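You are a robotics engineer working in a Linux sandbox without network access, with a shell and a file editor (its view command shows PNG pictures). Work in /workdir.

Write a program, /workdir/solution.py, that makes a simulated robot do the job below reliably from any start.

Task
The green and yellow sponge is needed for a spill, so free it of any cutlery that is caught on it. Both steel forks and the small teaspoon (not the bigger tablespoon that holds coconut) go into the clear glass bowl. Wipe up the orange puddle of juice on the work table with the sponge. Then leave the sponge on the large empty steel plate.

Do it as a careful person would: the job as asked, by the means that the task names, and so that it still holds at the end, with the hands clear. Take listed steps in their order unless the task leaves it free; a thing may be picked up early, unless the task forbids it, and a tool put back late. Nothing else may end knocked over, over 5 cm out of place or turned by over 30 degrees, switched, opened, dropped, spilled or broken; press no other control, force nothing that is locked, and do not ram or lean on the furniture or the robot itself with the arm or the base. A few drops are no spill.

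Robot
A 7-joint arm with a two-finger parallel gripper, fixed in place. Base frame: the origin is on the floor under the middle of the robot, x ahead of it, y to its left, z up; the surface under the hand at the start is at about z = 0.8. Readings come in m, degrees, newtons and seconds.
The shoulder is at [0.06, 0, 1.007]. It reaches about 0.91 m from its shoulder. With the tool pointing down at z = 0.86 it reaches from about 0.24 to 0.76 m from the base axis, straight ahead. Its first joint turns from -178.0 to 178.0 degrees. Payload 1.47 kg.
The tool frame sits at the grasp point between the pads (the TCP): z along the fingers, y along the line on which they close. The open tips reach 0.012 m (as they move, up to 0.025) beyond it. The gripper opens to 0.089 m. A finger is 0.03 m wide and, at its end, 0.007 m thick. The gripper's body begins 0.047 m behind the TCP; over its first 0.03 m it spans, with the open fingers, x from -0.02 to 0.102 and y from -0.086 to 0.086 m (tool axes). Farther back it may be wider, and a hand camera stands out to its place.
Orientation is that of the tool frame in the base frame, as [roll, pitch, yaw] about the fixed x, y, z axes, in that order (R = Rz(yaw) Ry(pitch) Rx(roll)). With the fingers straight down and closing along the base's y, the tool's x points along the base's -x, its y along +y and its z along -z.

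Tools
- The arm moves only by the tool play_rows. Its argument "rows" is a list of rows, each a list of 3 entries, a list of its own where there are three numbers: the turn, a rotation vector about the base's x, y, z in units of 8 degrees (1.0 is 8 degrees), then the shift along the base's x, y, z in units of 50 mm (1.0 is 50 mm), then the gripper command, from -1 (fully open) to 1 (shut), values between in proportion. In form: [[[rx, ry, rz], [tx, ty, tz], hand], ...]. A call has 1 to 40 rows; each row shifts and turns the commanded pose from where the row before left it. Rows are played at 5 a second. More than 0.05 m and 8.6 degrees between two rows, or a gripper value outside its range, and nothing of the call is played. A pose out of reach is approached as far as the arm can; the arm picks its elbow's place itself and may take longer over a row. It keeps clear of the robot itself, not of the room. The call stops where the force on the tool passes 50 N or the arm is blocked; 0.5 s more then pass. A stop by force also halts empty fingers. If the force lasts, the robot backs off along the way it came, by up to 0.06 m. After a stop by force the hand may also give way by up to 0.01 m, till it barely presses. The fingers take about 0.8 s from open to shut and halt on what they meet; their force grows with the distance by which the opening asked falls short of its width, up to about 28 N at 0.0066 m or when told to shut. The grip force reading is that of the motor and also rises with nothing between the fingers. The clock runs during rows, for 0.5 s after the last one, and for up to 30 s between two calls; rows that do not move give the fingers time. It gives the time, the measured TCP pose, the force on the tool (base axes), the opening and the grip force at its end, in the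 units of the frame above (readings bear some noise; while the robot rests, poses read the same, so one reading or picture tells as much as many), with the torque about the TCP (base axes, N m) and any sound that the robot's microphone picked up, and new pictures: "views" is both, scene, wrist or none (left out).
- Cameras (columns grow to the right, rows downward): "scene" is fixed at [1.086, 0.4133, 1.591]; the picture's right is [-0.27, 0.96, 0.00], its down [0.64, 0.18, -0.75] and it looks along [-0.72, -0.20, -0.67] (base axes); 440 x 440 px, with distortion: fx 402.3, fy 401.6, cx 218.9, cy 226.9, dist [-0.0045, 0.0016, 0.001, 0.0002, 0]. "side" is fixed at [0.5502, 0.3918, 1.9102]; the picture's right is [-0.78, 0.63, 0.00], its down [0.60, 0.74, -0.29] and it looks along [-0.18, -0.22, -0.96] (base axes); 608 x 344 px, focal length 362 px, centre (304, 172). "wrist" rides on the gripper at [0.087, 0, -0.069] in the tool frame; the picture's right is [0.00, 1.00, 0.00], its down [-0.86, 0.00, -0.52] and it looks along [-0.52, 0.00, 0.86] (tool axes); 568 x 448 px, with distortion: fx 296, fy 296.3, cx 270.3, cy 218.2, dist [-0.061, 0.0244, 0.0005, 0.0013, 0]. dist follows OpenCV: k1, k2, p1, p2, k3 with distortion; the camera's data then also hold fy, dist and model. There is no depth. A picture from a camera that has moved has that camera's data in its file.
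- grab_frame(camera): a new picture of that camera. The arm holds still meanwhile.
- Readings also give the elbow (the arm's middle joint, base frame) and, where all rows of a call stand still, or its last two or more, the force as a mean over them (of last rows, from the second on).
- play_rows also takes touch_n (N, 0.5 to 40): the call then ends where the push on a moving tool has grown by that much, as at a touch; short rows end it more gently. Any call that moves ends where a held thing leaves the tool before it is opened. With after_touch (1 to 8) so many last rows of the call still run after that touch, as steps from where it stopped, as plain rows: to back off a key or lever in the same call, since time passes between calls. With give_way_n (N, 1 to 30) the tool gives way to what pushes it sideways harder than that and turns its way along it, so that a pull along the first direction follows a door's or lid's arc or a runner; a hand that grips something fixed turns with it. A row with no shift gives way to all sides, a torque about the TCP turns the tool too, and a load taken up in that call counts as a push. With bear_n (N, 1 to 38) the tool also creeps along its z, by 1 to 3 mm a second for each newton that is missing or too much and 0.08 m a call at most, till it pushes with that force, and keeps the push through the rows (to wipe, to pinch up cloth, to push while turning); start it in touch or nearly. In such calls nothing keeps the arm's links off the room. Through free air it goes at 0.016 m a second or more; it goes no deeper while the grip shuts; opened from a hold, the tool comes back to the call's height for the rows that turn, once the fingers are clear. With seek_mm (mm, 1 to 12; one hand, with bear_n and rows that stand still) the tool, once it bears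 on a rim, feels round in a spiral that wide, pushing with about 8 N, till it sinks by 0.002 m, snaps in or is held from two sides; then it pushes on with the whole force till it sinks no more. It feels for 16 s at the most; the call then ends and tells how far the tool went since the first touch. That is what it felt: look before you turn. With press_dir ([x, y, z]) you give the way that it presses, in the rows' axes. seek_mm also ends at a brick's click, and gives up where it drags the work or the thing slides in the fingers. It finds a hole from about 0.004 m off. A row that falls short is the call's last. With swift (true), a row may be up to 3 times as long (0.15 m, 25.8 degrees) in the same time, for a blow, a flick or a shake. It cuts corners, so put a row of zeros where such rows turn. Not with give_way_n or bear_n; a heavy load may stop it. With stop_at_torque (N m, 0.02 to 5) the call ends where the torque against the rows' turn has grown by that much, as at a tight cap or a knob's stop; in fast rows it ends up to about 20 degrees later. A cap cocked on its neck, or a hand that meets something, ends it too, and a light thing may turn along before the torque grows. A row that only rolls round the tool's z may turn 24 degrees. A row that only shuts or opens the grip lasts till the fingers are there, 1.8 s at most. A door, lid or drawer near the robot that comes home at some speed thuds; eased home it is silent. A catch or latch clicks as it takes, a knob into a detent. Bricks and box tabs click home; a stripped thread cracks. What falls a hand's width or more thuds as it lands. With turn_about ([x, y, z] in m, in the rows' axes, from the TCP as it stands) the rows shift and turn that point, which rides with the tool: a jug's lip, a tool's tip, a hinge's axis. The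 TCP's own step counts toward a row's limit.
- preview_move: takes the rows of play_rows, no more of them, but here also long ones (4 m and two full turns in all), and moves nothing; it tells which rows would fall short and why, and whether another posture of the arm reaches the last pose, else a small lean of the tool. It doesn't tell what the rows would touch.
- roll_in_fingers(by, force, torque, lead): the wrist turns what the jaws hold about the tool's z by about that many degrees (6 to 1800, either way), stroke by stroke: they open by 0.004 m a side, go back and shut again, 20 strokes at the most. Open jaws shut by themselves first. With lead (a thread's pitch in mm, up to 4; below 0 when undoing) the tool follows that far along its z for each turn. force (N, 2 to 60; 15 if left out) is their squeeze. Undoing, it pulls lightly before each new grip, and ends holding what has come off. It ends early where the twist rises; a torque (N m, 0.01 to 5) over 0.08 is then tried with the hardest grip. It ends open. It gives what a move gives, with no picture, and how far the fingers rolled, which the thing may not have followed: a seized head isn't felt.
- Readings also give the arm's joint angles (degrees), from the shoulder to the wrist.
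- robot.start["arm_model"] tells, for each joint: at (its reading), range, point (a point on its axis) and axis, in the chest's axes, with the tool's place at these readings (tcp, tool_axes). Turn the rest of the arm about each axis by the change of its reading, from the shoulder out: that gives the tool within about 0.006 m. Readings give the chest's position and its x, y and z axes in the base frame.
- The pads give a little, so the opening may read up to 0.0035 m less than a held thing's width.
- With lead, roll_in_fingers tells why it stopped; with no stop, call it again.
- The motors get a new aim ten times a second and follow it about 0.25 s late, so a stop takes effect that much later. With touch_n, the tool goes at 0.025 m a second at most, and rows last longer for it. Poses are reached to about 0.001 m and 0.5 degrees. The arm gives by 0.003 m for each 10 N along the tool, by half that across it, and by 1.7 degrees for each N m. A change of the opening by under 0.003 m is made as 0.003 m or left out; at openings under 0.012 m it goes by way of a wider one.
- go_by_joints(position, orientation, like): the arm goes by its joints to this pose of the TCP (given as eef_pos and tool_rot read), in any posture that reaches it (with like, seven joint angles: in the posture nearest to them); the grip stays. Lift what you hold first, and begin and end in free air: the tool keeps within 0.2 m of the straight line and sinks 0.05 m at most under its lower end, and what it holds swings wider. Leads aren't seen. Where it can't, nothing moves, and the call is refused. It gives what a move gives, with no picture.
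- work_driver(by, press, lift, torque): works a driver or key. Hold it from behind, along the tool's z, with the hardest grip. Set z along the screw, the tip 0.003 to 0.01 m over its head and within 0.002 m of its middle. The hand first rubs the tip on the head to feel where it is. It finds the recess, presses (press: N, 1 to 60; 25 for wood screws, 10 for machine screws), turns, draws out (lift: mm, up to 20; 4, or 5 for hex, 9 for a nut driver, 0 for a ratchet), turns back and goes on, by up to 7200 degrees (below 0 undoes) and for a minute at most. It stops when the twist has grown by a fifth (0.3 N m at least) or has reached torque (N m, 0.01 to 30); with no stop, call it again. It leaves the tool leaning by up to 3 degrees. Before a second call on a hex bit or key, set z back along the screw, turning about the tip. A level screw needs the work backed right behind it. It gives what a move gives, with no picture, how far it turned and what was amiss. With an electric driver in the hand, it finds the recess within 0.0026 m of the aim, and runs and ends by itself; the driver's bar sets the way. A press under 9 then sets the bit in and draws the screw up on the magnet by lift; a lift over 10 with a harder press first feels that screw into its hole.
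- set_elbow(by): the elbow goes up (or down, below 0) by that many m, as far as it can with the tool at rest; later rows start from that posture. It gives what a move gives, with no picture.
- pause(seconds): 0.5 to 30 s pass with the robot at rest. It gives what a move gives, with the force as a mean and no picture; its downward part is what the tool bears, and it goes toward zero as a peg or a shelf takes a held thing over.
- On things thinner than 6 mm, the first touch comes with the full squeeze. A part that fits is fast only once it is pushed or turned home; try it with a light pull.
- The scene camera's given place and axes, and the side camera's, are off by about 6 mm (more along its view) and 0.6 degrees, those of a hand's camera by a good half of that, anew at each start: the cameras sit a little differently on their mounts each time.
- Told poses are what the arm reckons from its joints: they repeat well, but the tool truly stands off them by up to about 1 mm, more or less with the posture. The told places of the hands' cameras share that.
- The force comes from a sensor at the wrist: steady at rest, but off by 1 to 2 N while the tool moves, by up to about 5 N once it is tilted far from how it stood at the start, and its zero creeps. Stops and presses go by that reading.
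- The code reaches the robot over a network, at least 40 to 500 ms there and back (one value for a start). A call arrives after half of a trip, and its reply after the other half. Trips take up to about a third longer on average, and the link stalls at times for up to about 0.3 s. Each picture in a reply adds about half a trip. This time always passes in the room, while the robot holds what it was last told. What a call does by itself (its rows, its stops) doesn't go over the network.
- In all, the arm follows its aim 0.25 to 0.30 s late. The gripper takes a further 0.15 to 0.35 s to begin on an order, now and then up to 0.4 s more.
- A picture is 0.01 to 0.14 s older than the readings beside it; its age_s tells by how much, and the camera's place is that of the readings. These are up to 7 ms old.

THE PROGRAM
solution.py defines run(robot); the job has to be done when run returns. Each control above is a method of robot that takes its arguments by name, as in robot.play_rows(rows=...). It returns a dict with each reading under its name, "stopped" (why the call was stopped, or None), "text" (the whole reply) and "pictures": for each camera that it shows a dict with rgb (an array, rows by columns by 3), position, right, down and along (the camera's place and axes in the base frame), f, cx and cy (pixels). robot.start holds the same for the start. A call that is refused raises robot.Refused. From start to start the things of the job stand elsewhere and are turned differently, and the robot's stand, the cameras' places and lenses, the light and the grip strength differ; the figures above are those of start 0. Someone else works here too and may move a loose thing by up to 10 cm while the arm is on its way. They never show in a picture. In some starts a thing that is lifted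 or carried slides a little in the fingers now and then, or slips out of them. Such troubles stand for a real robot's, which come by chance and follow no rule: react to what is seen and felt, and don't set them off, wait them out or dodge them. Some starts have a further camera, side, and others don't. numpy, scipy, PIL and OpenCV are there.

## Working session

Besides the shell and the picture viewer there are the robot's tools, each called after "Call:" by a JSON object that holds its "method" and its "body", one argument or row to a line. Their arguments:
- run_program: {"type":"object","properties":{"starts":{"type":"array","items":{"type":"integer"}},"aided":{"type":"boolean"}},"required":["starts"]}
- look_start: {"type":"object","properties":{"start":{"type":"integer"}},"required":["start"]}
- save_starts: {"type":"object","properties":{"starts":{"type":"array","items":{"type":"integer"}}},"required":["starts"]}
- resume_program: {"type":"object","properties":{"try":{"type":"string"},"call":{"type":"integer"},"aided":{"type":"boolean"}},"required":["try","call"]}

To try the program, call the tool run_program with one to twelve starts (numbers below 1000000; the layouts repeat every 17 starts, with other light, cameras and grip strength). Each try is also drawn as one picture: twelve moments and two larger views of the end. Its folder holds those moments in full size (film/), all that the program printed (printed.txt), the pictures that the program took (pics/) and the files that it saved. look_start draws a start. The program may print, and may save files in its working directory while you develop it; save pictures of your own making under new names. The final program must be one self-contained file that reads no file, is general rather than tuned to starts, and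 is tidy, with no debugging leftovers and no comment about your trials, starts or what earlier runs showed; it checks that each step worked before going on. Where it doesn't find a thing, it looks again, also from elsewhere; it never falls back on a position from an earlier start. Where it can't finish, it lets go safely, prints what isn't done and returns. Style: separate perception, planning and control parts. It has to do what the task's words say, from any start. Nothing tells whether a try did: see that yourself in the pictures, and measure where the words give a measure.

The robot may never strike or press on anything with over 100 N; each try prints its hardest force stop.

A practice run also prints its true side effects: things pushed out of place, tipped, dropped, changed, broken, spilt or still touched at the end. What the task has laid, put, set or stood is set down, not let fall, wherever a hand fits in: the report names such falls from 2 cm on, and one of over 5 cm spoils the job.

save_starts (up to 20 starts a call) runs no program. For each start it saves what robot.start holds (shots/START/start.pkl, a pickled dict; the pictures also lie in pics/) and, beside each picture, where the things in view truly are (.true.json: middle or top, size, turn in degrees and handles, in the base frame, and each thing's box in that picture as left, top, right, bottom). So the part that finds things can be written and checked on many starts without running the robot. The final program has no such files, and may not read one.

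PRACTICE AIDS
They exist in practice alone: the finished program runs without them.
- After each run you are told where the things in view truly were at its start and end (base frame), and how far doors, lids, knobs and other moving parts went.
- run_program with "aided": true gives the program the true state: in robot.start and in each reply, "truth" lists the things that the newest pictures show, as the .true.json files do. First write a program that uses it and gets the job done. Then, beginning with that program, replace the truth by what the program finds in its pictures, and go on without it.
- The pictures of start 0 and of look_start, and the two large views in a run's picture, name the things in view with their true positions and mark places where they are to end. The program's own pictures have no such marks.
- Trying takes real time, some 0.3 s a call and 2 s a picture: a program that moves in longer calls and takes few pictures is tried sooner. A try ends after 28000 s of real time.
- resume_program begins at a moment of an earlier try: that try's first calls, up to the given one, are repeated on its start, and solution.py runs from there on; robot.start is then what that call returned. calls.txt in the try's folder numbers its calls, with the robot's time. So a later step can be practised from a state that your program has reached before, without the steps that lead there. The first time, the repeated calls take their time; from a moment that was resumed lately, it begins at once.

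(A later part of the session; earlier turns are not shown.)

View /workdir/dev/g.png

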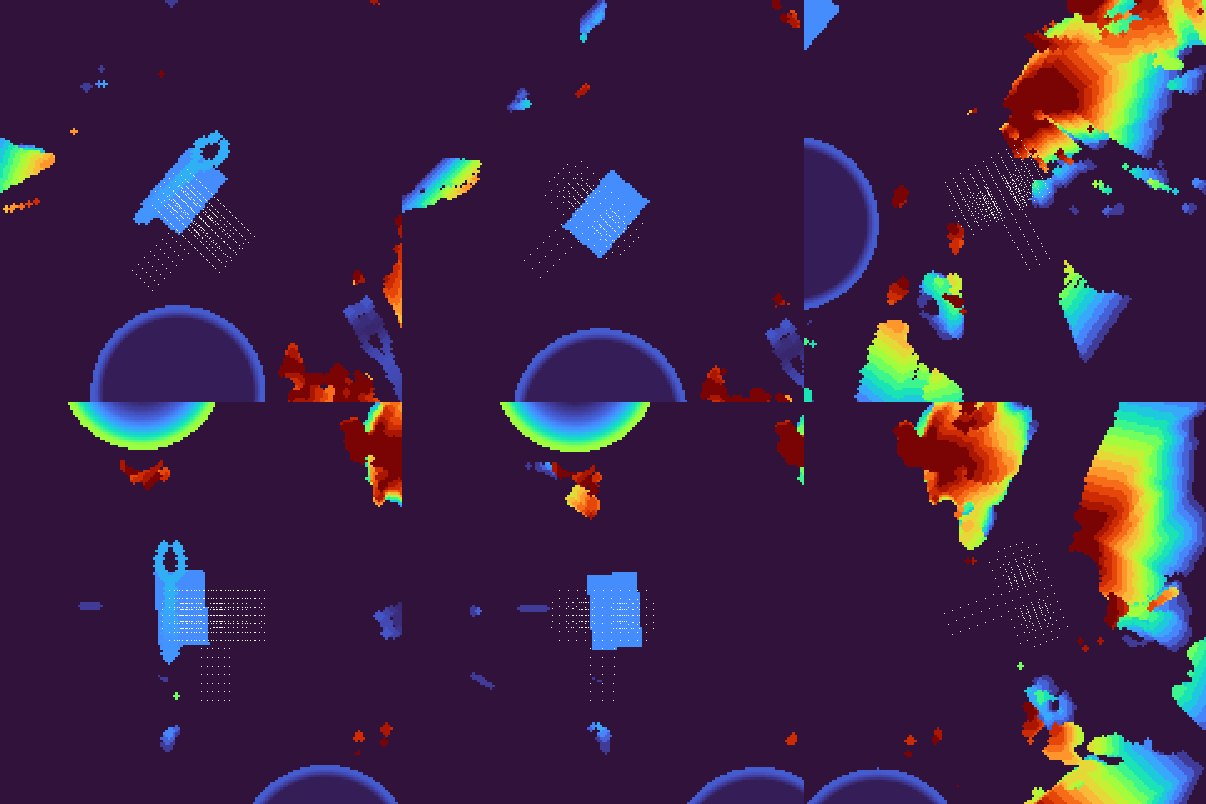

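```bash
cd /workdir && ls && wc -l src/*.py dev/*.py && cat src/a1_head.py src/a2_models.py src/b_view.py
```

```text
dev
pics
runs
shots
solution.py
src
start0
   122 src/a1_head.py
   151 src/a2_models.py
   178 src/b_view.py
   168 src/c_edges.py
    75 src/d_colour.py
   165 src/e_terrain.py
   178 src/f_plan.py
   125 src/g_control.py
   321 src/h_job.py
   146 dev/aided.py
    48 dev/base.py
    34 dev/cam.py
    37 dev/exp1.py
    44 dev/exp2.py
    20 dev/exp3.py
    29 dev/exp4.py
    38 dev/fitprof.py
    14 dev/grid.py
    53 dev/hooks.py
    57 dev/lib.py
    29 dev/mont.py
    12 dev/t1.py
    12 dev/t10.py
    18 dev/t11.py
    15 dev/t12.py
    11 dev/t13.py
    10 dev/t14.py
    16 dev/t2.py
    20 dev/t3.py
    15 dev/t4.py
     7 dev/t5.py
    17 dev/t6.py
    15 dev/t7.py
    22 dev/t8.py
    19 dev/t9.py
  2241 total
"""Clear the cutlery into the glass bowl, wipe up the juice, put the sponge on the steel plate.

Parts: models of the hand and the things, perception (pictures to places), planning (places to
hand poses), control (hand poses to robot calls) and the job that ties them together.
Lengths are in metres, angles in degrees, places in the base frame.
"""
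import itertools
from dataclasses import dataclass, replace

import cv2
import numpy as np
from scipy import ndimage, optimize
from scipy.spatial.transform import Rotation

# ======================================================================================
# Models: geometry and the hand
# ======================================================================================

UP = np.array([0.0, 0.0, 1.0])
SHOULDER = np.array([0.06, 0.0, 1.007])
TABLE_Z = 0.8
FULLY_OPEN = 0.089
TOOL_DOWN = np.diag([1.0, -1.0, -1.0])
CAMERA_ON_TOOL = np.array([0.087, 0.0, -0.069])
CAMERA_DOWN_PITCH = 31.0


def unit(angle):
    """Level unit vector with this bearing."""
    return np.array([np.cos(np.radians(angle)), np.sin(np.radians(angle)), 0.0])


def level_axes(yaw):
    """Rows: along the bearing, to the left of it, up."""
    return np.array([unit(yaw), unit(yaw + 90), UP])


def wrap(angle, period=360.0):
    return (angle + period / 2) % period - period / 2


def bearing(vector):
    return float(np.degrees(np.arctan2(vector[1], vector[0])))


def apart(a, b):
    """Level distance between points."""
    return np.linalg.norm(np.asarray(a)[..., :2] - np.asarray(b)[..., :2], axis=-1)


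def at_height(point, z):
    return np.array([point[0], point[1], z])


def azimuth(point):
    return bearing(np.asarray(point)[:2] - SHOULDER[:2])


def from_shoulder(angle, radius, z):
    return at_height(SHOULDER + radius * unit(angle), z)


def lattice(*values):
    return np.array(list(itertools.product(*values)))


@dataclass(frozen=True, eq=False)
class Pose:
    """The hand: fingers down, camera side toward heading and raised by pitch, leaned by roll."""
    place: np.ndarray
    heading: float
    pitch: float = 0.0
    roll: float = 0.0

    @classmethod
    def from_axes(cls, place, axes):
        heading, roll, dip = Rotation.from_matrix(axes @ TOOL_DOWN).as_euler("ZXY", degrees=True)
        return cls(np.array(place, float), heading, -dip, roll)

    @property
    def axes(self):
        turn = Rotation.from_euler("ZXY", [self.heading, self.roll, -self.pitch], degrees=True)
        return turn.as_matrix() @ TOOL_DOWN

    def shifted(self, by):
        return replace(self, place=self.place + by)

    def backed(self, distance):
        return self.shifted(-distance * self.axes[:, 2])

    def at_height(self, z):
        return replace(self, place=at_height(self.place, z))

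    def bringing(self, tool_point, target):
        """The same attitude, placed so that this point of the tool is at the target."""
        return replace(self, place=target - self.axes @ tool_point)

    def to_base(self, points):
        return self.place + points @ self.axes.T

    def to_tool(self, points):
        return (points - self.place) @ self.axes


def tip_reach(width):
    """How far the finger tips stand beyond the TCP at this opening."""
    return float(np.interp(width, [0.025, 0.04, 0.06, FULLY_OPEN], [0.0252, 0.0243, 0.0213, 0.0125]))


def finger_tiers(width, side):
    """Cross sections of one finger with its links from the tip back, in the tool frame."""
    tiers = [(0.0, 0.008), (0.016, 0.008), (0.018, 0.013), (0.039, 0.013), (0.05, 0.022), (0.06, 0.031), (0.068, 0.048)]
    return [lattice(np.linspace(-0.015, 0.015, 5), side * (width / 2 + np.array([0, thick / 2, thick])),
                    [tip_reach(width) - back]) for back, thick in tiers]


def hand_points(width):
    """Points all over the fingers, the gripper's body and the camera, in the tool frame."""
    body = lattice(np.linspace(-0.03, 0.03, 7), np.linspace(-0.052, 0.052, 11), [-0.042, -0.07, -0.1])
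    camera = lattice(np.linspace(0.04, 0.102, 7), [-0.014, 0.0, 0.014], [-0.047, -0.08])
    return np.vstack([*finger_tiers(width, -1), *finger_tiers(width, 1), body, camera])


# ======================================================================================
# Models: the things
# ======================================================================================

TINE_WEIGHT = 0.6


@dataclass(frozen=True, eq=False)
class Outline:
    """Edge marks of a thing; each row: along, across, height, bearing of the edge's normal, weight."""
    marks: np.ndarray

    @property
    def points(self):
        return self.marks[self.marks[:, 4] > 0, :3]

    def turned_over(self):
        """Lying on its face, so that what bulged down between its ends now bulges up."""
        ends = self.points[[self.points[:, 0].argmin(), self.points[:, 0].argmax()]]
        marks = self.marks.copy()
        marks[:, 2] = 0.002 + np.maximum(np.interp(marks[:, 0], ends[:, 0], ends[:, 2]) - marks[:, 2], 0)
        return Outline(marks)

    def sloped(self, angle):
        """With the head lowered by this angle."""
        marks, pivot = self.marks.copy(), 0.008 * UP
        marks[:, :3] = Rotation.from_euler("y", angle, degrees=True).apply(marks[:, :3] - pivot) + pivot
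        return Outline(marks)

    def on_its_side(self, side):
        """Rolled half over to one side (1 or -1): narrower, its bends showing, its tines not."""
        marks = self.marks[self.marks[:, 4] != TINE_WEIGHT]
        marks[:, 1] = 0.72 * marks[:, 1] + side * 0.7 * (marks[:, 2] - 0.006)
        marks[:, 2] = 0.008
        return Outline(marks)


def cutlery_outline(profile, tines=()):
    """Outline from rows of (along, half width, height) in mm, the handle's end first."""
    along, half, height = np.array(profile, float).T / 1000
    steps = np.concatenate([[0], np.cumsum(np.hypot(np.diff(along), np.diff(half)))])
    marks = []
    for step in np.arange(0.008, steps[-1] - 0.002, 0.008):
        s, w, h = (np.interp(step + np.array([-0.002, 0, 0.002]), steps, values) for values in (along, half, height))
        slope = bearing([s[2] - s[0], w[2] - w[0]])
        marks += [(s[1], side * w[1], h[1], side * (90 + slope), 1.0) for side in (-1, 1)]
    marks += [(s / 1000, t / 1000, h / 1000, 90.0, TINE_WEIGHT)
              for s, h in tines for t in (-8.9, -4.7, -2.1, 2.1, 4.7, 8.9)]
    marks.append((along[0], 0.0, height[0], 0.0, 2.0))
    for beyond in (0.009, 0.016):
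        marks += [(along[0] - beyond, side * half[1], height[0], 90.0, -1.0) for side in (-1, 1)]
    return Outline(np.array(marks))


def ring_outline(*rings):
    """Outline from circles given as (radius, height)."""
    return Outline(np.array([(*(radius * unit(angle)[:2]), height, angle, 1.0)
                             for radius, height in rings for angle in range(0, 360, 10)]))


@dataclass(frozen=True, eq=False)
class Kind:
    """A kind of cutlery, how well its outline must fit, and how it comes to rest in the bowl."""
    name: str
    outline: Outline
    length: float
    least_fit: float = 0.0
    rest_height: float = 0.0
    rest_slope: float = 0.0


@dataclass(frozen=True, eq=False)
class Piece:
    """A piece of cutlery as seen: place is under its middle, yaw points to its head."""
    kind: Kind
    outline: Outline
    place: np.ndarray
    yaw: float
    score: float

    @property
    def points(self):
        return self.place + self.outline.points @ level_axes(self.yaw)

    def spot(self, along):
        """The middle of its cross section this far toward the head."""
        near = np.abs(self.outline.points[:, 0] - along) < 0.009
        return self.place + np.array([along, *self.outline.points[near, 1:].mean(0)]) @ level_axes(self.yaw)

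    @property
    def evidence(self):
        """The fit, with a long outline counting for more than a short one."""
        return self.score * np.sqrt(self.kind.length)

    def coincides(self, other):
        along, across, _ = level_axes(self.yaw) @ (other.place - self.place)
        return abs(wrap(self.yaw - other.yaw, 180)) < 15 and abs(across) < 0.012 + 0.1 * abs(along) < 0.026


@dataclass(frozen=True, eq=False)
class Sponge:
    """The sponge as seen: place is the middle of its top, bare the share of the top that shows."""
    place: np.ndarray
    yaw: float
    bare: float

    @property
    def points(self):
        half = SPONGE_SIZE[:2] / 2
        box = lattice(np.linspace(-1, 1, 7) * half[0], np.linspace(-1, 1, 5) * half[1], [0.0, -SPONGE_SIZE[2]])
        return self.place + box @ level_axes(self.yaw)

    def covers(self, points, margin=0.0):
        offsets = np.abs((points - self.place) @ level_axes(self.yaw).T)
        return (offsets[..., :2] < SPONGE_SIZE[:2] / 2 + margin).all(-1)


SPOON_PROFILE = np.array([(-70, 0, 2), (-67, 4.2, 2), (-50, 4.2, 2), (-25, 3.3, 6), (0, 2.4, 10), (25, 2, 11),
                          (31, 9, 10), (39, 13.5, 9), (48, 14.5, 9), (57, 12.5, 9), (65, 7.5, 9), (70, 0, 9)])
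FORK_PROFILE = np.array([(-97.5, 0, 2), (-95, 5.4, 2), (-75, 5.4, 2), (-45, 4.9, 5), (-25, 3.8, 8), (-5, 2.9, 10),
                         (10, 2.6, 11), (16, 3.2, 11), (28, 7.7, 9), (36, 11, 7), (46, 12.3, 3.5), (58, 12, 1),
                         (70, 12, 3), (85, 11.5, 10), (97.5, 11, 20)])
FORK = Kind("fork", cutlery_outline(FORK_PROFILE, tines=[(56, 1), (70, 3), (85, 10)]), 0.195, 0.27, 0.052, 33.0)
TEASPOON = Kind("teaspoon", cutlery_outline(SPOON_PROFILE), 0.14, 0.42, 0.026, 25.0)
TABLESPOON = Kind("tablespoon", cutlery_outline(SPOON_PROFILE * 1.36), 0.19, 0.33)


@dataclass(frozen=True, eq=False)
class Dish:
    """A round dish: its outline, and its upper face as rows of (radius, height)."""
    name: str
    outline: Outline
    face: np.ndarray

    @property
    def radius(self):
        return self.face[-1, 0]

    def points(self, place):
        square = lattice(*[np.linspace(-self.radius, self.radius, 21)] * 2, [0.0])
        return place + square[np.linalg.norm(square, axis=1) <= self.radius]


BOWL = Dish("bowl", ring_outline((0.096, 0.085), (0.0935, 0.089), (0.0435, 0.003), (0.037, 0.003)),
            np.array([(0.04, 0.004), (0.052, 0.012), (0.063, 0.022), (0.075, 0.041), (0.084, 0.061),
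                      (0.093, 0.089), (0.099, 0.089)]))
PLATE = Dish("plate", ring_outline((0.104, 0.019)), np.array([(0.09, 0.003), (0.1, 0.019), (0.105, 0.019)]))
SPONGE_SIZE = np.array([0.09, 0.06, 0.032])
SPONGE_TOP = TABLE_Z + SPONGE_SIZE[2]


# ======================================================================================
# Perception: cameras
# ======================================================================================

class Grid:
    """A level raster: columns along the bearing yaw, rows to the left of it."""

    def __init__(self, centre, size, cell, yaw=0.0):
        self.cell, self.yaw = cell, yaw
        self.axes = level_axes(yaw)[:2, :2]
        columns, rows = (int(round(s / cell)) | 1 for s in size)
        self.shape = (rows, columns)
        self.origin = np.asarray(centre)[:2] - np.array([columns // 2, rows // 2]) * cell @ self.axes

    def to_world(self, cells):
        return self.origin + np.asarray(cells, float) * self.cell @ self.axes

    def to_cells(self, points):
        return (np.asarray(points)[..., :2] - self.origin) @ self.axes.T / self.cell

    def value_at(self, layer, point):
        return sample(layer.astype(np.float32), self.to_cells(point))

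    def points(self, z):
        rows, columns = np.indices(self.shape)
        return np.dstack([self.to_world(np.dstack([columns, rows])), np.broadcast_to(z, self.shape)])


def sample(image, pixels, outside=0):
    """Interpolated values of an image at (column, row) places of any array shape."""
    pixels = np.asarray(pixels, np.float32)
    flat = pixels.reshape(-1, 2)
    padded = np.zeros((-(-len(flat) // 1024) * 1024, 2), np.float32)
    padded[:len(flat)] = flat
    values = cv2.remap(image, padded.reshape(-1, 1024, 2), None, cv2.INTER_LINEAR, borderValue=(outside,) * 4)
    return values.reshape(len(padded), -1)[:len(flat)].reshape(pixels.shape[:-1] + image.shape[2:])


def blur(image, sigma):
    return cv2.GaussianBlur(image, (0, 0), sigma)


def morph(image, operation, radius):
    """A morphological operation with a disc of this radius in cells."""
    disc = cv2.getStructuringElement(cv2.MORPH_ELLIPSE, (2 * int(round(radius)) + 1,) * 2)
    if image.dtype == bool:
        return cv2.morphologyEx(image.astype(np.uint8), operation, disc) > 0
    return cv2.morphologyEx(image, operation, disc)


class View:
    """One picture with its camera; for the hand camera, tool is (pose, opening, points of what is held)."""

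    def __init__(self, picture, tool=None, mounting=None):
        self.rgb = np.ascontiguousarray(picture["rgb"], np.float32)
        self.told_place = np.array(picture["position"], float)
        self.told_axes = np.array([picture["right"], picture["down"], picture["along"]], float)
        self.focal = np.array([picture["f"], picture.get("fy", picture["f"])], float)
        self.centre = np.array([picture["cx"], picture["cy"]], float)
        self.lens = np.array(picture.get("dist", np.zeros(5)), float)
        self.tool = tool
        self.remount(np.zeros(6) if mounting is None else mounting)
        self.mask_hand()

    def remount(self, error):
        """Correct the camera by its mounting error: a shift and a small turn in its own axes."""
        self.place = self.told_place + error[:3] @ self.told_axes
        self.axes = Rotation.from_rotvec(error[3:]).as_matrix().T @ self.told_axes

    def mask_hand(self):
        """Mark the pixels that show the room and not the fingers or what they hold."""
        hand = np.zeros(self.rgb.shape[:2], np.uint8)
        if self.tool is not None:
            pose, width, held = self.tool
            fingers = [finger_tiers(width, side) for side in (-1, 1)]
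            parts = [np.vstack(pair) for tiers in fingers for pair in zip(tiers, tiers[1:])]
            for part in parts + ([] if held is None else [held]):
                cv2.fillConvexPoly(hand, cv2.convexHull(self.project(pose.to_base(part)).astype(np.int32)), 1)
            hand[int(0.92 * len(hand)):] = 1
        self.usable = 1 - cv2.dilate(hand, np.ones((15, 15), np.uint8)).astype(np.float32)
        self.usable[:2] = self.usable[-2:] = self.usable[:, :2] = self.usable[:, -2:] = 0

    def project(self, points):
        local = (np.asarray(points, float) - self.place) @ self.axes.T
        depth = np.maximum(local[..., 2], 1e-3)
        x, y = np.clip(local[..., 0] / depth, -1.8, 1.8), np.clip(local[..., 1] / depth, -1.8, 1.8)
        k1, k2, p1, p2, k3 = self.lens
        r2 = x * x + y * y
        gain = 1 + r2 * (k1 + r2 * (k2 + r2 * k3))
        bent = [x * gain + 2 * p1 * x * y + p2 * (r2 + 2 * x * x), y * gain + p1 * (r2 + 2 * y * y) + 2 * p2 * x * y]
        return np.stack(bent, -1) * self.focal + self.centre

    def rays(self, pixels):
        """Directions through these pixels, in the camera's axes."""
        matrix = np.array([[self.focal[0], 0, self.centre[0]], [0, self.focal[1], self.centre[1]], [0, 0, 1]])
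        flat = cv2.undistortPoints(np.asarray(pixels, float).reshape(-1, 1, 2), matrix, self.lens).reshape(-1, 2)
        return np.column_stack([flat, np.ones(len(flat))])

    def meet(self, rays, z):
        """Where these rays meet the level plane at height z."""
        directions = rays @ self.axes
        return self.place + directions * (z - self.place[2]) / np.minimum(directions[:, 2:], -1e-3)

    def from_above(self, grid, z):
        """The picture redrawn on the grid at height z, and where it is valid."""
        pixels = self.project(grid.points(z)).astype(np.float32)
        return (cv2.remap(self.rgb, pixels, None, cv2.INTER_LINEAR, borderMode=cv2.BORDER_REPLICATE),
                cv2.remap(self.usable, pixels, None, cv2.INTER_LINEAR) > 0.99)

    def sees(self, points):
        return sample(self.usable, self.project(points)) > 0.99


def fuse(views, grid, z, feature, layers):
    """Mean over the views of a feature of the plane at height z; steep views count most."""
    total = np.zeros((layers, *grid.shape), np.float32)
    weights = np.zeros(grid.shape, np.float32)
    points = grid.points(z)
    for view in views:
        rgb, valid = view.from_above(grid, z)
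        if valid.any():
            x, y, width, height = cv2.boundingRect(valid.astype(np.uint8))
            part = np.s_[y:y + height, x:x + width]
            steepness = (view.place[2] - z) / np.linalg.norm(points[part] - view.place, axis=2)
            weight = (valid[part] * steepness ** 4).astype(np.float32)
            total[(slice(None), *part)] += weight * feature(rgb[part])
            weights[part] += weight
    return total / np.maximum(weights, 1e-6)


def grain(rgb, fine=0.8, coarse=4.0):
    """The fine texture of a picture, free of slow changes of light."""
    grey = rgb.mean(2)
    return blur(grey, fine) - blur(grey, coarse)


def table_matches(first, second, grid, half=12, search=9):
    """Rays of two views that meet the same bits of wood grain."""
    (a, a_valid), (b, b_valid) = first, second
    reach = half + search
    shared = cv2.erode((a_valid & b_valid).astype(np.uint8), np.ones((2 * reach + 1,) * 2, np.uint8),
                       borderValue=0)
    pairs = []
    for row, column in np.argwhere(shared[::20, ::20]) * 20:
        fit = cv2.matchTemplate(b[row - reach:row + reach + 1, column - reach:column + reach + 1],
                                a[row - half:row + half + 1, column - half:column + half + 1], cv2.TM_CCOEFF_NORMED)
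        _, best, _, (u, v) = cv2.minMaxLoc(fit)
        if best > 0.7 and 0 < u < 2 * search and 0 < v < 2 * search:
            du = 0.5 * (fit[v, u + 1] - fit[v, u - 1]) / max(2 * best - fit[v, u + 1] - fit[v, u - 1], 1e-6)
            dv = 0.5 * (fit[v + 1, u] - fit[v - 1, u]) / max(2 * best - fit[v + 1, u] - fit[v - 1, u], 1e-6)
            pairs.append([(column, row), (column + u - search + du, row + v - search + dv)])
    return grid.to_world(np.reshape(pairs, (-1, 2, 2)))


def calibrate(views, grid):
    """Mounting error of the hand camera, such that all views agree about the table's grain."""
    maps = [(grain(rgb), valid) for rgb, valid in (view.from_above(grid, TABLE_Z) for view in views)]
    ties = []
    for i, j in itertools.combinations(range(len(views)), 2):
        pairs = table_matches(maps[i], maps[j], grid)
        if len(pairs) >= 8:
            points = np.dstack([pairs, np.full((len(pairs), 2), TABLE_Z)])
            ties.append([(view, view.rays(view.project(points[:, k]))) for k, view in enumerate((views[i], views[j]))])
    spread = np.array([0.003] * 3 + [0.006] * 3)

    def misfit(scaled):
        for view in views:
            view.remount(scaled * spread)
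        gaps = [(a.meet(a_rays, TABLE_Z) - b.meet(b_rays, TABLE_Z))[:, :2].ravel() for (a, a_rays), (b, b_rays) in ties]
        return np.concatenate([gap / 0.001 for gap in gaps] + [scaled])

    error = optimize.least_squares(misfit, np.zeros(6), loss="soft_l1").x * spread
    for view in views:
        view.remount(error)
        view.mask_hand()
    return error
```

```bash
cd /workdir && cat src/c_edges.py src/d_colour.py
```

```text
# ======================================================================================
# Perception: things known by their outline
# ======================================================================================

EDGE_DIRECTIONS = 12
ALL_YAWS = np.arange(0, 360, 3)
DISH_FIT = 0.27
OPPONENT_COLOURS = np.array([[1 / 3, 1 / 3, 1 / 3], [1.0, 0.0, -1.0], [-0.7, 1.4, -0.7]], np.float32)


def edge_strength(rgb, cell):
    """For each direction, how much an edge across it stands out from its surroundings (about 0 to 1)."""
    colours = blur(rgb @ OPPONENT_COLOURS.T, 0.6)
    dx, dy = (cv2.Sobel(colours, cv2.CV_32F, *order, ksize=1) for order in ((1, 0), (0, 1)))
    offsets = np.moveaxis(np.indices((13, 13))[::-1] - 6, 0, -1)
    length = min(0.003 / cell, 3.0)
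    layers = []
    for k in range(EDGE_DIRECTIONS):
        normal, tangent = (unit(180 * k / EDGE_DIRECTIONS + turn)[:2] for turn in (0, 90))
        streak = np.exp(-0.5 * ((offsets @ normal / 0.5) ** 2 + (offsets @ tangent / length) ** 2))
        step = cv2.filter2D(cv2.addWeighted(dx, normal[0], dy, normal[1], 0), -1, streak / streak.sum())
        size = np.sqrt(cv2.transform(step * step, np.ones((1, 3))))
        span = int(0.04 / cell) | 1
        usual = cv2.blur(size, (span, span)) + 2
        layers.append((size - usual) / (size + usual))
    return 2 * np.array(layers)


class Edges:
    """Edges of several views on one grid, for any height."""
    LEVEL = 0.004

    def __init__(self, views, grid):
        self.views, self.grid, self.levels = views, grid, {}

    def at(self, z):
        level = round((z - TABLE_Z) / self.LEVEL)
        if level not in self.levels:
            self.levels[level] = fuse(self.views, self.grid, TABLE_Z + level * self.LEVEL,
                                      lambda rgb: edge_strength(rgb, self.grid.cell), EDGE_DIRECTIONS)
        return self.levels[level]

    def fit(self, outline, base, yaw):
        """How well the outline fits, for each cell as its middle, on a support at height base."""
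        rows, columns = self.grid.shape
        score = np.zeros((rows, columns), np.float32)
        turn = yaw - self.grid.yaw
        shifts = np.rint(outline.marks[:, :2] @ level_axes(turn)[:2, :2] / self.grid.cell)
        for (du, dv), (_, _, height, normal, weight) in zip(shifts.astype(int), outline.marks):
            if abs(du) < columns and abs(dv) < rows:
                layer = self.at(base + height)[round((normal + turn) * EDGE_DIRECTIONS / 180) % EDGE_DIRECTIONS]
                target = score[max(-dv, 0):rows - max(dv, 0), max(-du, 0):columns - max(du, 0)]
                cv2.scaleAdd(layer[max(dv, 0):rows + min(dv, 0), max(du, 0):columns + min(du, 0)], weight, target, target)
        return score / np.maximum(outline.marks[:, 4], 0).sum()

    def search(self, outline, base, yaws=(0.0,), count=1, spacing=0.03, allowed=None):
        """The best (score, place, yaw) of an outline, at most one within each spacing."""
        best = np.full(self.grid.shape, -1, np.float32)
        best_yaw = np.zeros(self.grid.shape, np.float32)
        for yaw in yaws:
            score = self.fit(outline, base, yaw)
            best_yaw[score > best] = yaw
            np.maximum(best, score, best)
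        if allowed is not None:
            best[~allowed] = -1
        found = []
        for _ in range(count):
            _, score, _, cell = cv2.minMaxLoc(best)
            found.append((score, at_height(self.grid.to_world(cell), base), float(best_yaw[cell[::-1]])))
            cv2.circle(best, cell, int(spacing / self.grid.cell), -1, -1)
        return found


def find_dish(edges, dish, allowed=None):
    """The dish's place on the table, or None."""
    score, place, _ = edges.search(dish.outline, TABLE_Z, allowed=allowed)[0]
    seen = np.any([view.sees(place + dish.outline.points) for view in edges.views], axis=0).mean()
    return place if score > DISH_FIT * max(seen, 0.5) else None


def face_up(kind):
    return [kind.outline]


def any_way_up(kind):
    """The shapes of a piece that may have tumbled."""
    return [kind.outline, kind.outline.turned_over(), kind.outline.on_its_side(1), kind.outline.on_its_side(-1)]


def leaning(kind):
    """The shapes of a piece at rest in the bowl, head down or up."""
    return [kind.outline.sloped(slope) for slope in (kind.rest_slope, kind.rest_slope - 9, -kind.rest_slope)]


def match_cutlery(edges, kind, shapes, base, yaws, allowed, count=1):
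    """The best fits of each shape of a kind, good or not."""
    return [Piece(kind, outline, place, yaw, score) for outline in shapes(kind)
            for score, place, yaw in edges.search(outline, base, yaws, count, 0.015, allowed)]


def best_of(pieces):
    return max(pieces, key=lambda piece: piece.evidence)


def refit(piece, views, reach, turn, shapes=None, cell=0.001):
    """The best fit of this kind of piece within reach and turn of where it is thought to lie."""
    grid = Grid(piece.place, (0.25 + 2 * reach, 0.08 + 2 * reach), cell, piece.yaw)
    offsets = np.abs((grid.points(piece.place[2]) - piece.place) @ level_axes(piece.yaw).T)
    allowed = (offsets[..., 0] <= reach) & (offsets[..., 1] <= min(reach, 0.014))
    return best_of(match_cutlery(Edges(views, grid), piece.kind, shapes or (lambda kind: [piece.outline]),
                                 piece.place[2], piece.yaw + np.linspace(-turn, turn, 13), allowed))


def stands_out(piece, views):
    """By how many grey levels the handle differs more from its two sides than they do from each other."""
    line = np.array([piece.spot(along) for along in np.linspace(-0.42, 0.05, 16) * piece.kind.length])
    sides = line + np.multiply.outer([-0.011, -0.002, 0.0, 0.002, 0.011], unit(piece.yaw + 90))[:, None]
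    view = min(views, key=lambda view: apart(view.place, piece.place) - view.sees(line).mean())
    left, *middle, right = sample(view.rgb, view.project(sides)) @ OPPONENT_COLOURS.T
    detour = np.linalg.norm(middle - left, axis=-1) + np.linalg.norm(middle - right, axis=-1)
    return np.median(detour.max(0) / 2 - np.linalg.norm(left - right, axis=-1))


def is_credible(piece, views):
    return piece.score > piece.kind.least_fit and stands_out(piece, views) > 4


def as_tablespoon(piece, views):
    """The best fit of the big spoon, either way round, to the same thing."""
    return best_of([refit(replace(piece, kind=TABLESPOON, yaw=piece.yaw + turn), views, 0.04, 6, face_up, 0.0015)
                    for turn in (0, 180)])


def assign(candidates, wanted, taken=()):
    """For the wanted kinds, the best candidates that explain different things."""
    kept, wanted = [], list(wanted)
    for piece in sorted(candidates, key=lambda piece: -piece.evidence):
        if piece.kind in wanted and not any(piece.coincides(other) for other in (*taken, *kept)):
            kept.append(piece)
            wanted.remove(piece.kind)
    return kept


def cutlery_candidates(edges, kinds, shapes, allowed, sponge):
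    """Credible fits of these kinds in the allowed cells, on the table or on the sponge, and of the big spoon."""
    supports = [(edges, TABLE_Z, allowed)]
    if sponge is not None:
        top = Edges(edges.views, Grid(sponge.place, (0.33, 0.33), 0.0015))
        supports = [(edges, TABLE_Z, allowed & ~sponge.covers(edges.grid.points(TABLE_Z))),
                    (top, SPONGE_TOP - 0.004, sponge.covers(top.grid.points(SPONGE_TOP), 0.014))]
    pieces = []
    for kind in dict.fromkeys(kinds):
        hints = [piece for support, base, cells in supports
                 for piece in match_cutlery(support, kind, shapes, base, ALL_YAWS, cells, 4)]
        pieces += [refit(hint, edges.views, 0.006, 3, cell=0.0015)
                   for hint in assign(hints, [kind] * 5) if hint.score > 0.7 * kind.least_fit]
    pieces += [as_tablespoon(piece, edges.views) for piece in assign(pieces, [FORK, TEASPOON] * 5)]
    return [piece for piece in pieces if is_credible(piece, edges.views)]


def find_in_bowl(views, bowl, kind, stowed):
    """The best fit of one more piece of this kind in the bowl, or None."""
    edges = Edges(views, Grid(bowl, (0.3, 0.3), 0.0015))
    allowed = apart(edges.grid.points(0.0), bowl) < 0.05
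    fits = match_cutlery(edges, kind, leaning, TABLE_Z + kind.rest_height, ALL_YAWS, allowed, 3)
    return next(iter(assign([piece for piece in fits if piece.score > kind.least_fit], [kind], stowed)), None)


# ======================================================================================
# Perception: things known by their colour
# ======================================================================================

SPONGE_FIT = 0.35
DROP_AREA = 0.005 ** 2


def colour_layers(rgb):
    return np.moveaxis(blur(rgb, 0.8), -1, 0)


def is_green(red, green, blue):
    return np.minimum(green - red, green - blue) > 0.04 * (red + green + blue + 30)


def is_yellow(red, green, blue):
    return (np.minimum(red, green) - blue > 0.11 * (red + green + blue + 30)) & (np.abs(green - red) < 0.13 * red)


def find_sponge(views, grid):
    """The sponge by its top, green or (turned over) yellow, or None."""
    for is_face in (is_green, is_yellow):
        face = is_face(*fuse(views, grid, SPONGE_TOP, colour_layers, 3)).astype(np.float32)
        near = Grid(grid.to_world(cv2.minMaxLoc(blur(face, 0.02 / grid.cell))[3]), (0.16, 0.16), 0.001)
        face = is_face(*fuse(views, near, SPONGE_TOP, colour_layers, 3)).astype(np.float32)
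        whole, points, fits = morph(face, cv2.MORPH_CLOSE, 14), near.points(SPONGE_TOP), []
        for yaw in range(0, 180, 2):
            model = Sponge(points[80, 80], yaw, 1.0)
            top, surround = model.covers(points[20:-20, 20:-20]), model.covers(points[20:-20, 20:-20], 0.008)
            _, score, _, cell = cv2.minMaxLoc(cv2.filter2D(whole, -1, (2.0 * top - surround) / top.sum(),
                                                           borderType=cv2.BORDER_CONSTANT))
            fits.append((score, yaw, cell))
        score, yaw, cell = max(fits)
        if score > SPONGE_FIT:
            sponge = Sponge(at_height(near.to_world(cell), SPONGE_TOP), yaw, 1.0)
            return replace(sponge, bare=face[sponge.covers(points, -0.006)].mean())
    return None


def shows_sponge(view):
    """Whether the sponge fills the gap between the fingers."""
    spots = view.tool[0].to_base(lattice(np.linspace(-0.015, 0.015, 7), np.linspace(-0.01, 0.01, 5), [0.003]))
    colours = sample(view.rgb, view.project(spots)).T
    return (is_green(*colours) | is_yellow(*colours)).mean() > 0.6


def find_puddle(views, grid):
    """The cells of the one wide, evenly orange patch on the table, or None."""
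    colours = fuse(views, grid, TABLE_Z, colour_layers, 3)
    red, green, blue = colours
    hue = (green - blue) / np.maximum(red - blue, 1)
    glow = (red - blue) * ((hue > 0.3) & (hue < 0.72) & (red - blue > 0.2 * (red + blue)))
    _, least, _, (column, row) = cv2.minMaxLoc(morph(glow.astype(np.float32), cv2.MORPH_ERODE, 0.016 / grid.cell))
    if least < 35:
        return None
    labels, _ = ndimage.label(morph(resembles(colours, colours[:, row, column], 0.16), cv2.MORPH_OPEN, 0.004 / grid.cell))
    return ndimage.binary_fill_holes(labels == labels[row, column]) if labels[row, column] else None


def resembles(colours, colour, tolerance):
    """Where the colour layers are like this colour: in brightness within the tolerance, closer in tint."""
    ratio = np.log((colours + 5) / (np.reshape(colour, (3, 1, 1)) + 5))
    return (np.abs(ratio.mean(0)) < tolerance) & (np.abs(ratio - ratio.mean(0)).max(0) < tolerance / 2)


def juice_left(before, after, grid, puddle):
    """The cells of the puddle that still have the juice's colour, from two like views."""
    old, new = (fuse([view], grid, TABLE_Z, colour_layers, 3) for view in (before, after))
    around = morph(puddle, cv2.MORPH_DILATE, 0.03 / grid.cell) & ~morph(puddle, cv2.MORPH_DILATE, 0.01 / grid.cell)
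    new *= np.median((old[:, around] + 1) / (new[:, around] + 1), axis=1).reshape(3, 1, 1)
    wet = resembles(new, np.median(old[:, puddle], axis=1), 0.14)
    return morph(wet & morph(puddle, cv2.MORPH_DILATE, 0.003 / grid.cell), cv2.MORPH_OPEN, 0.002 / grid.cell)
```

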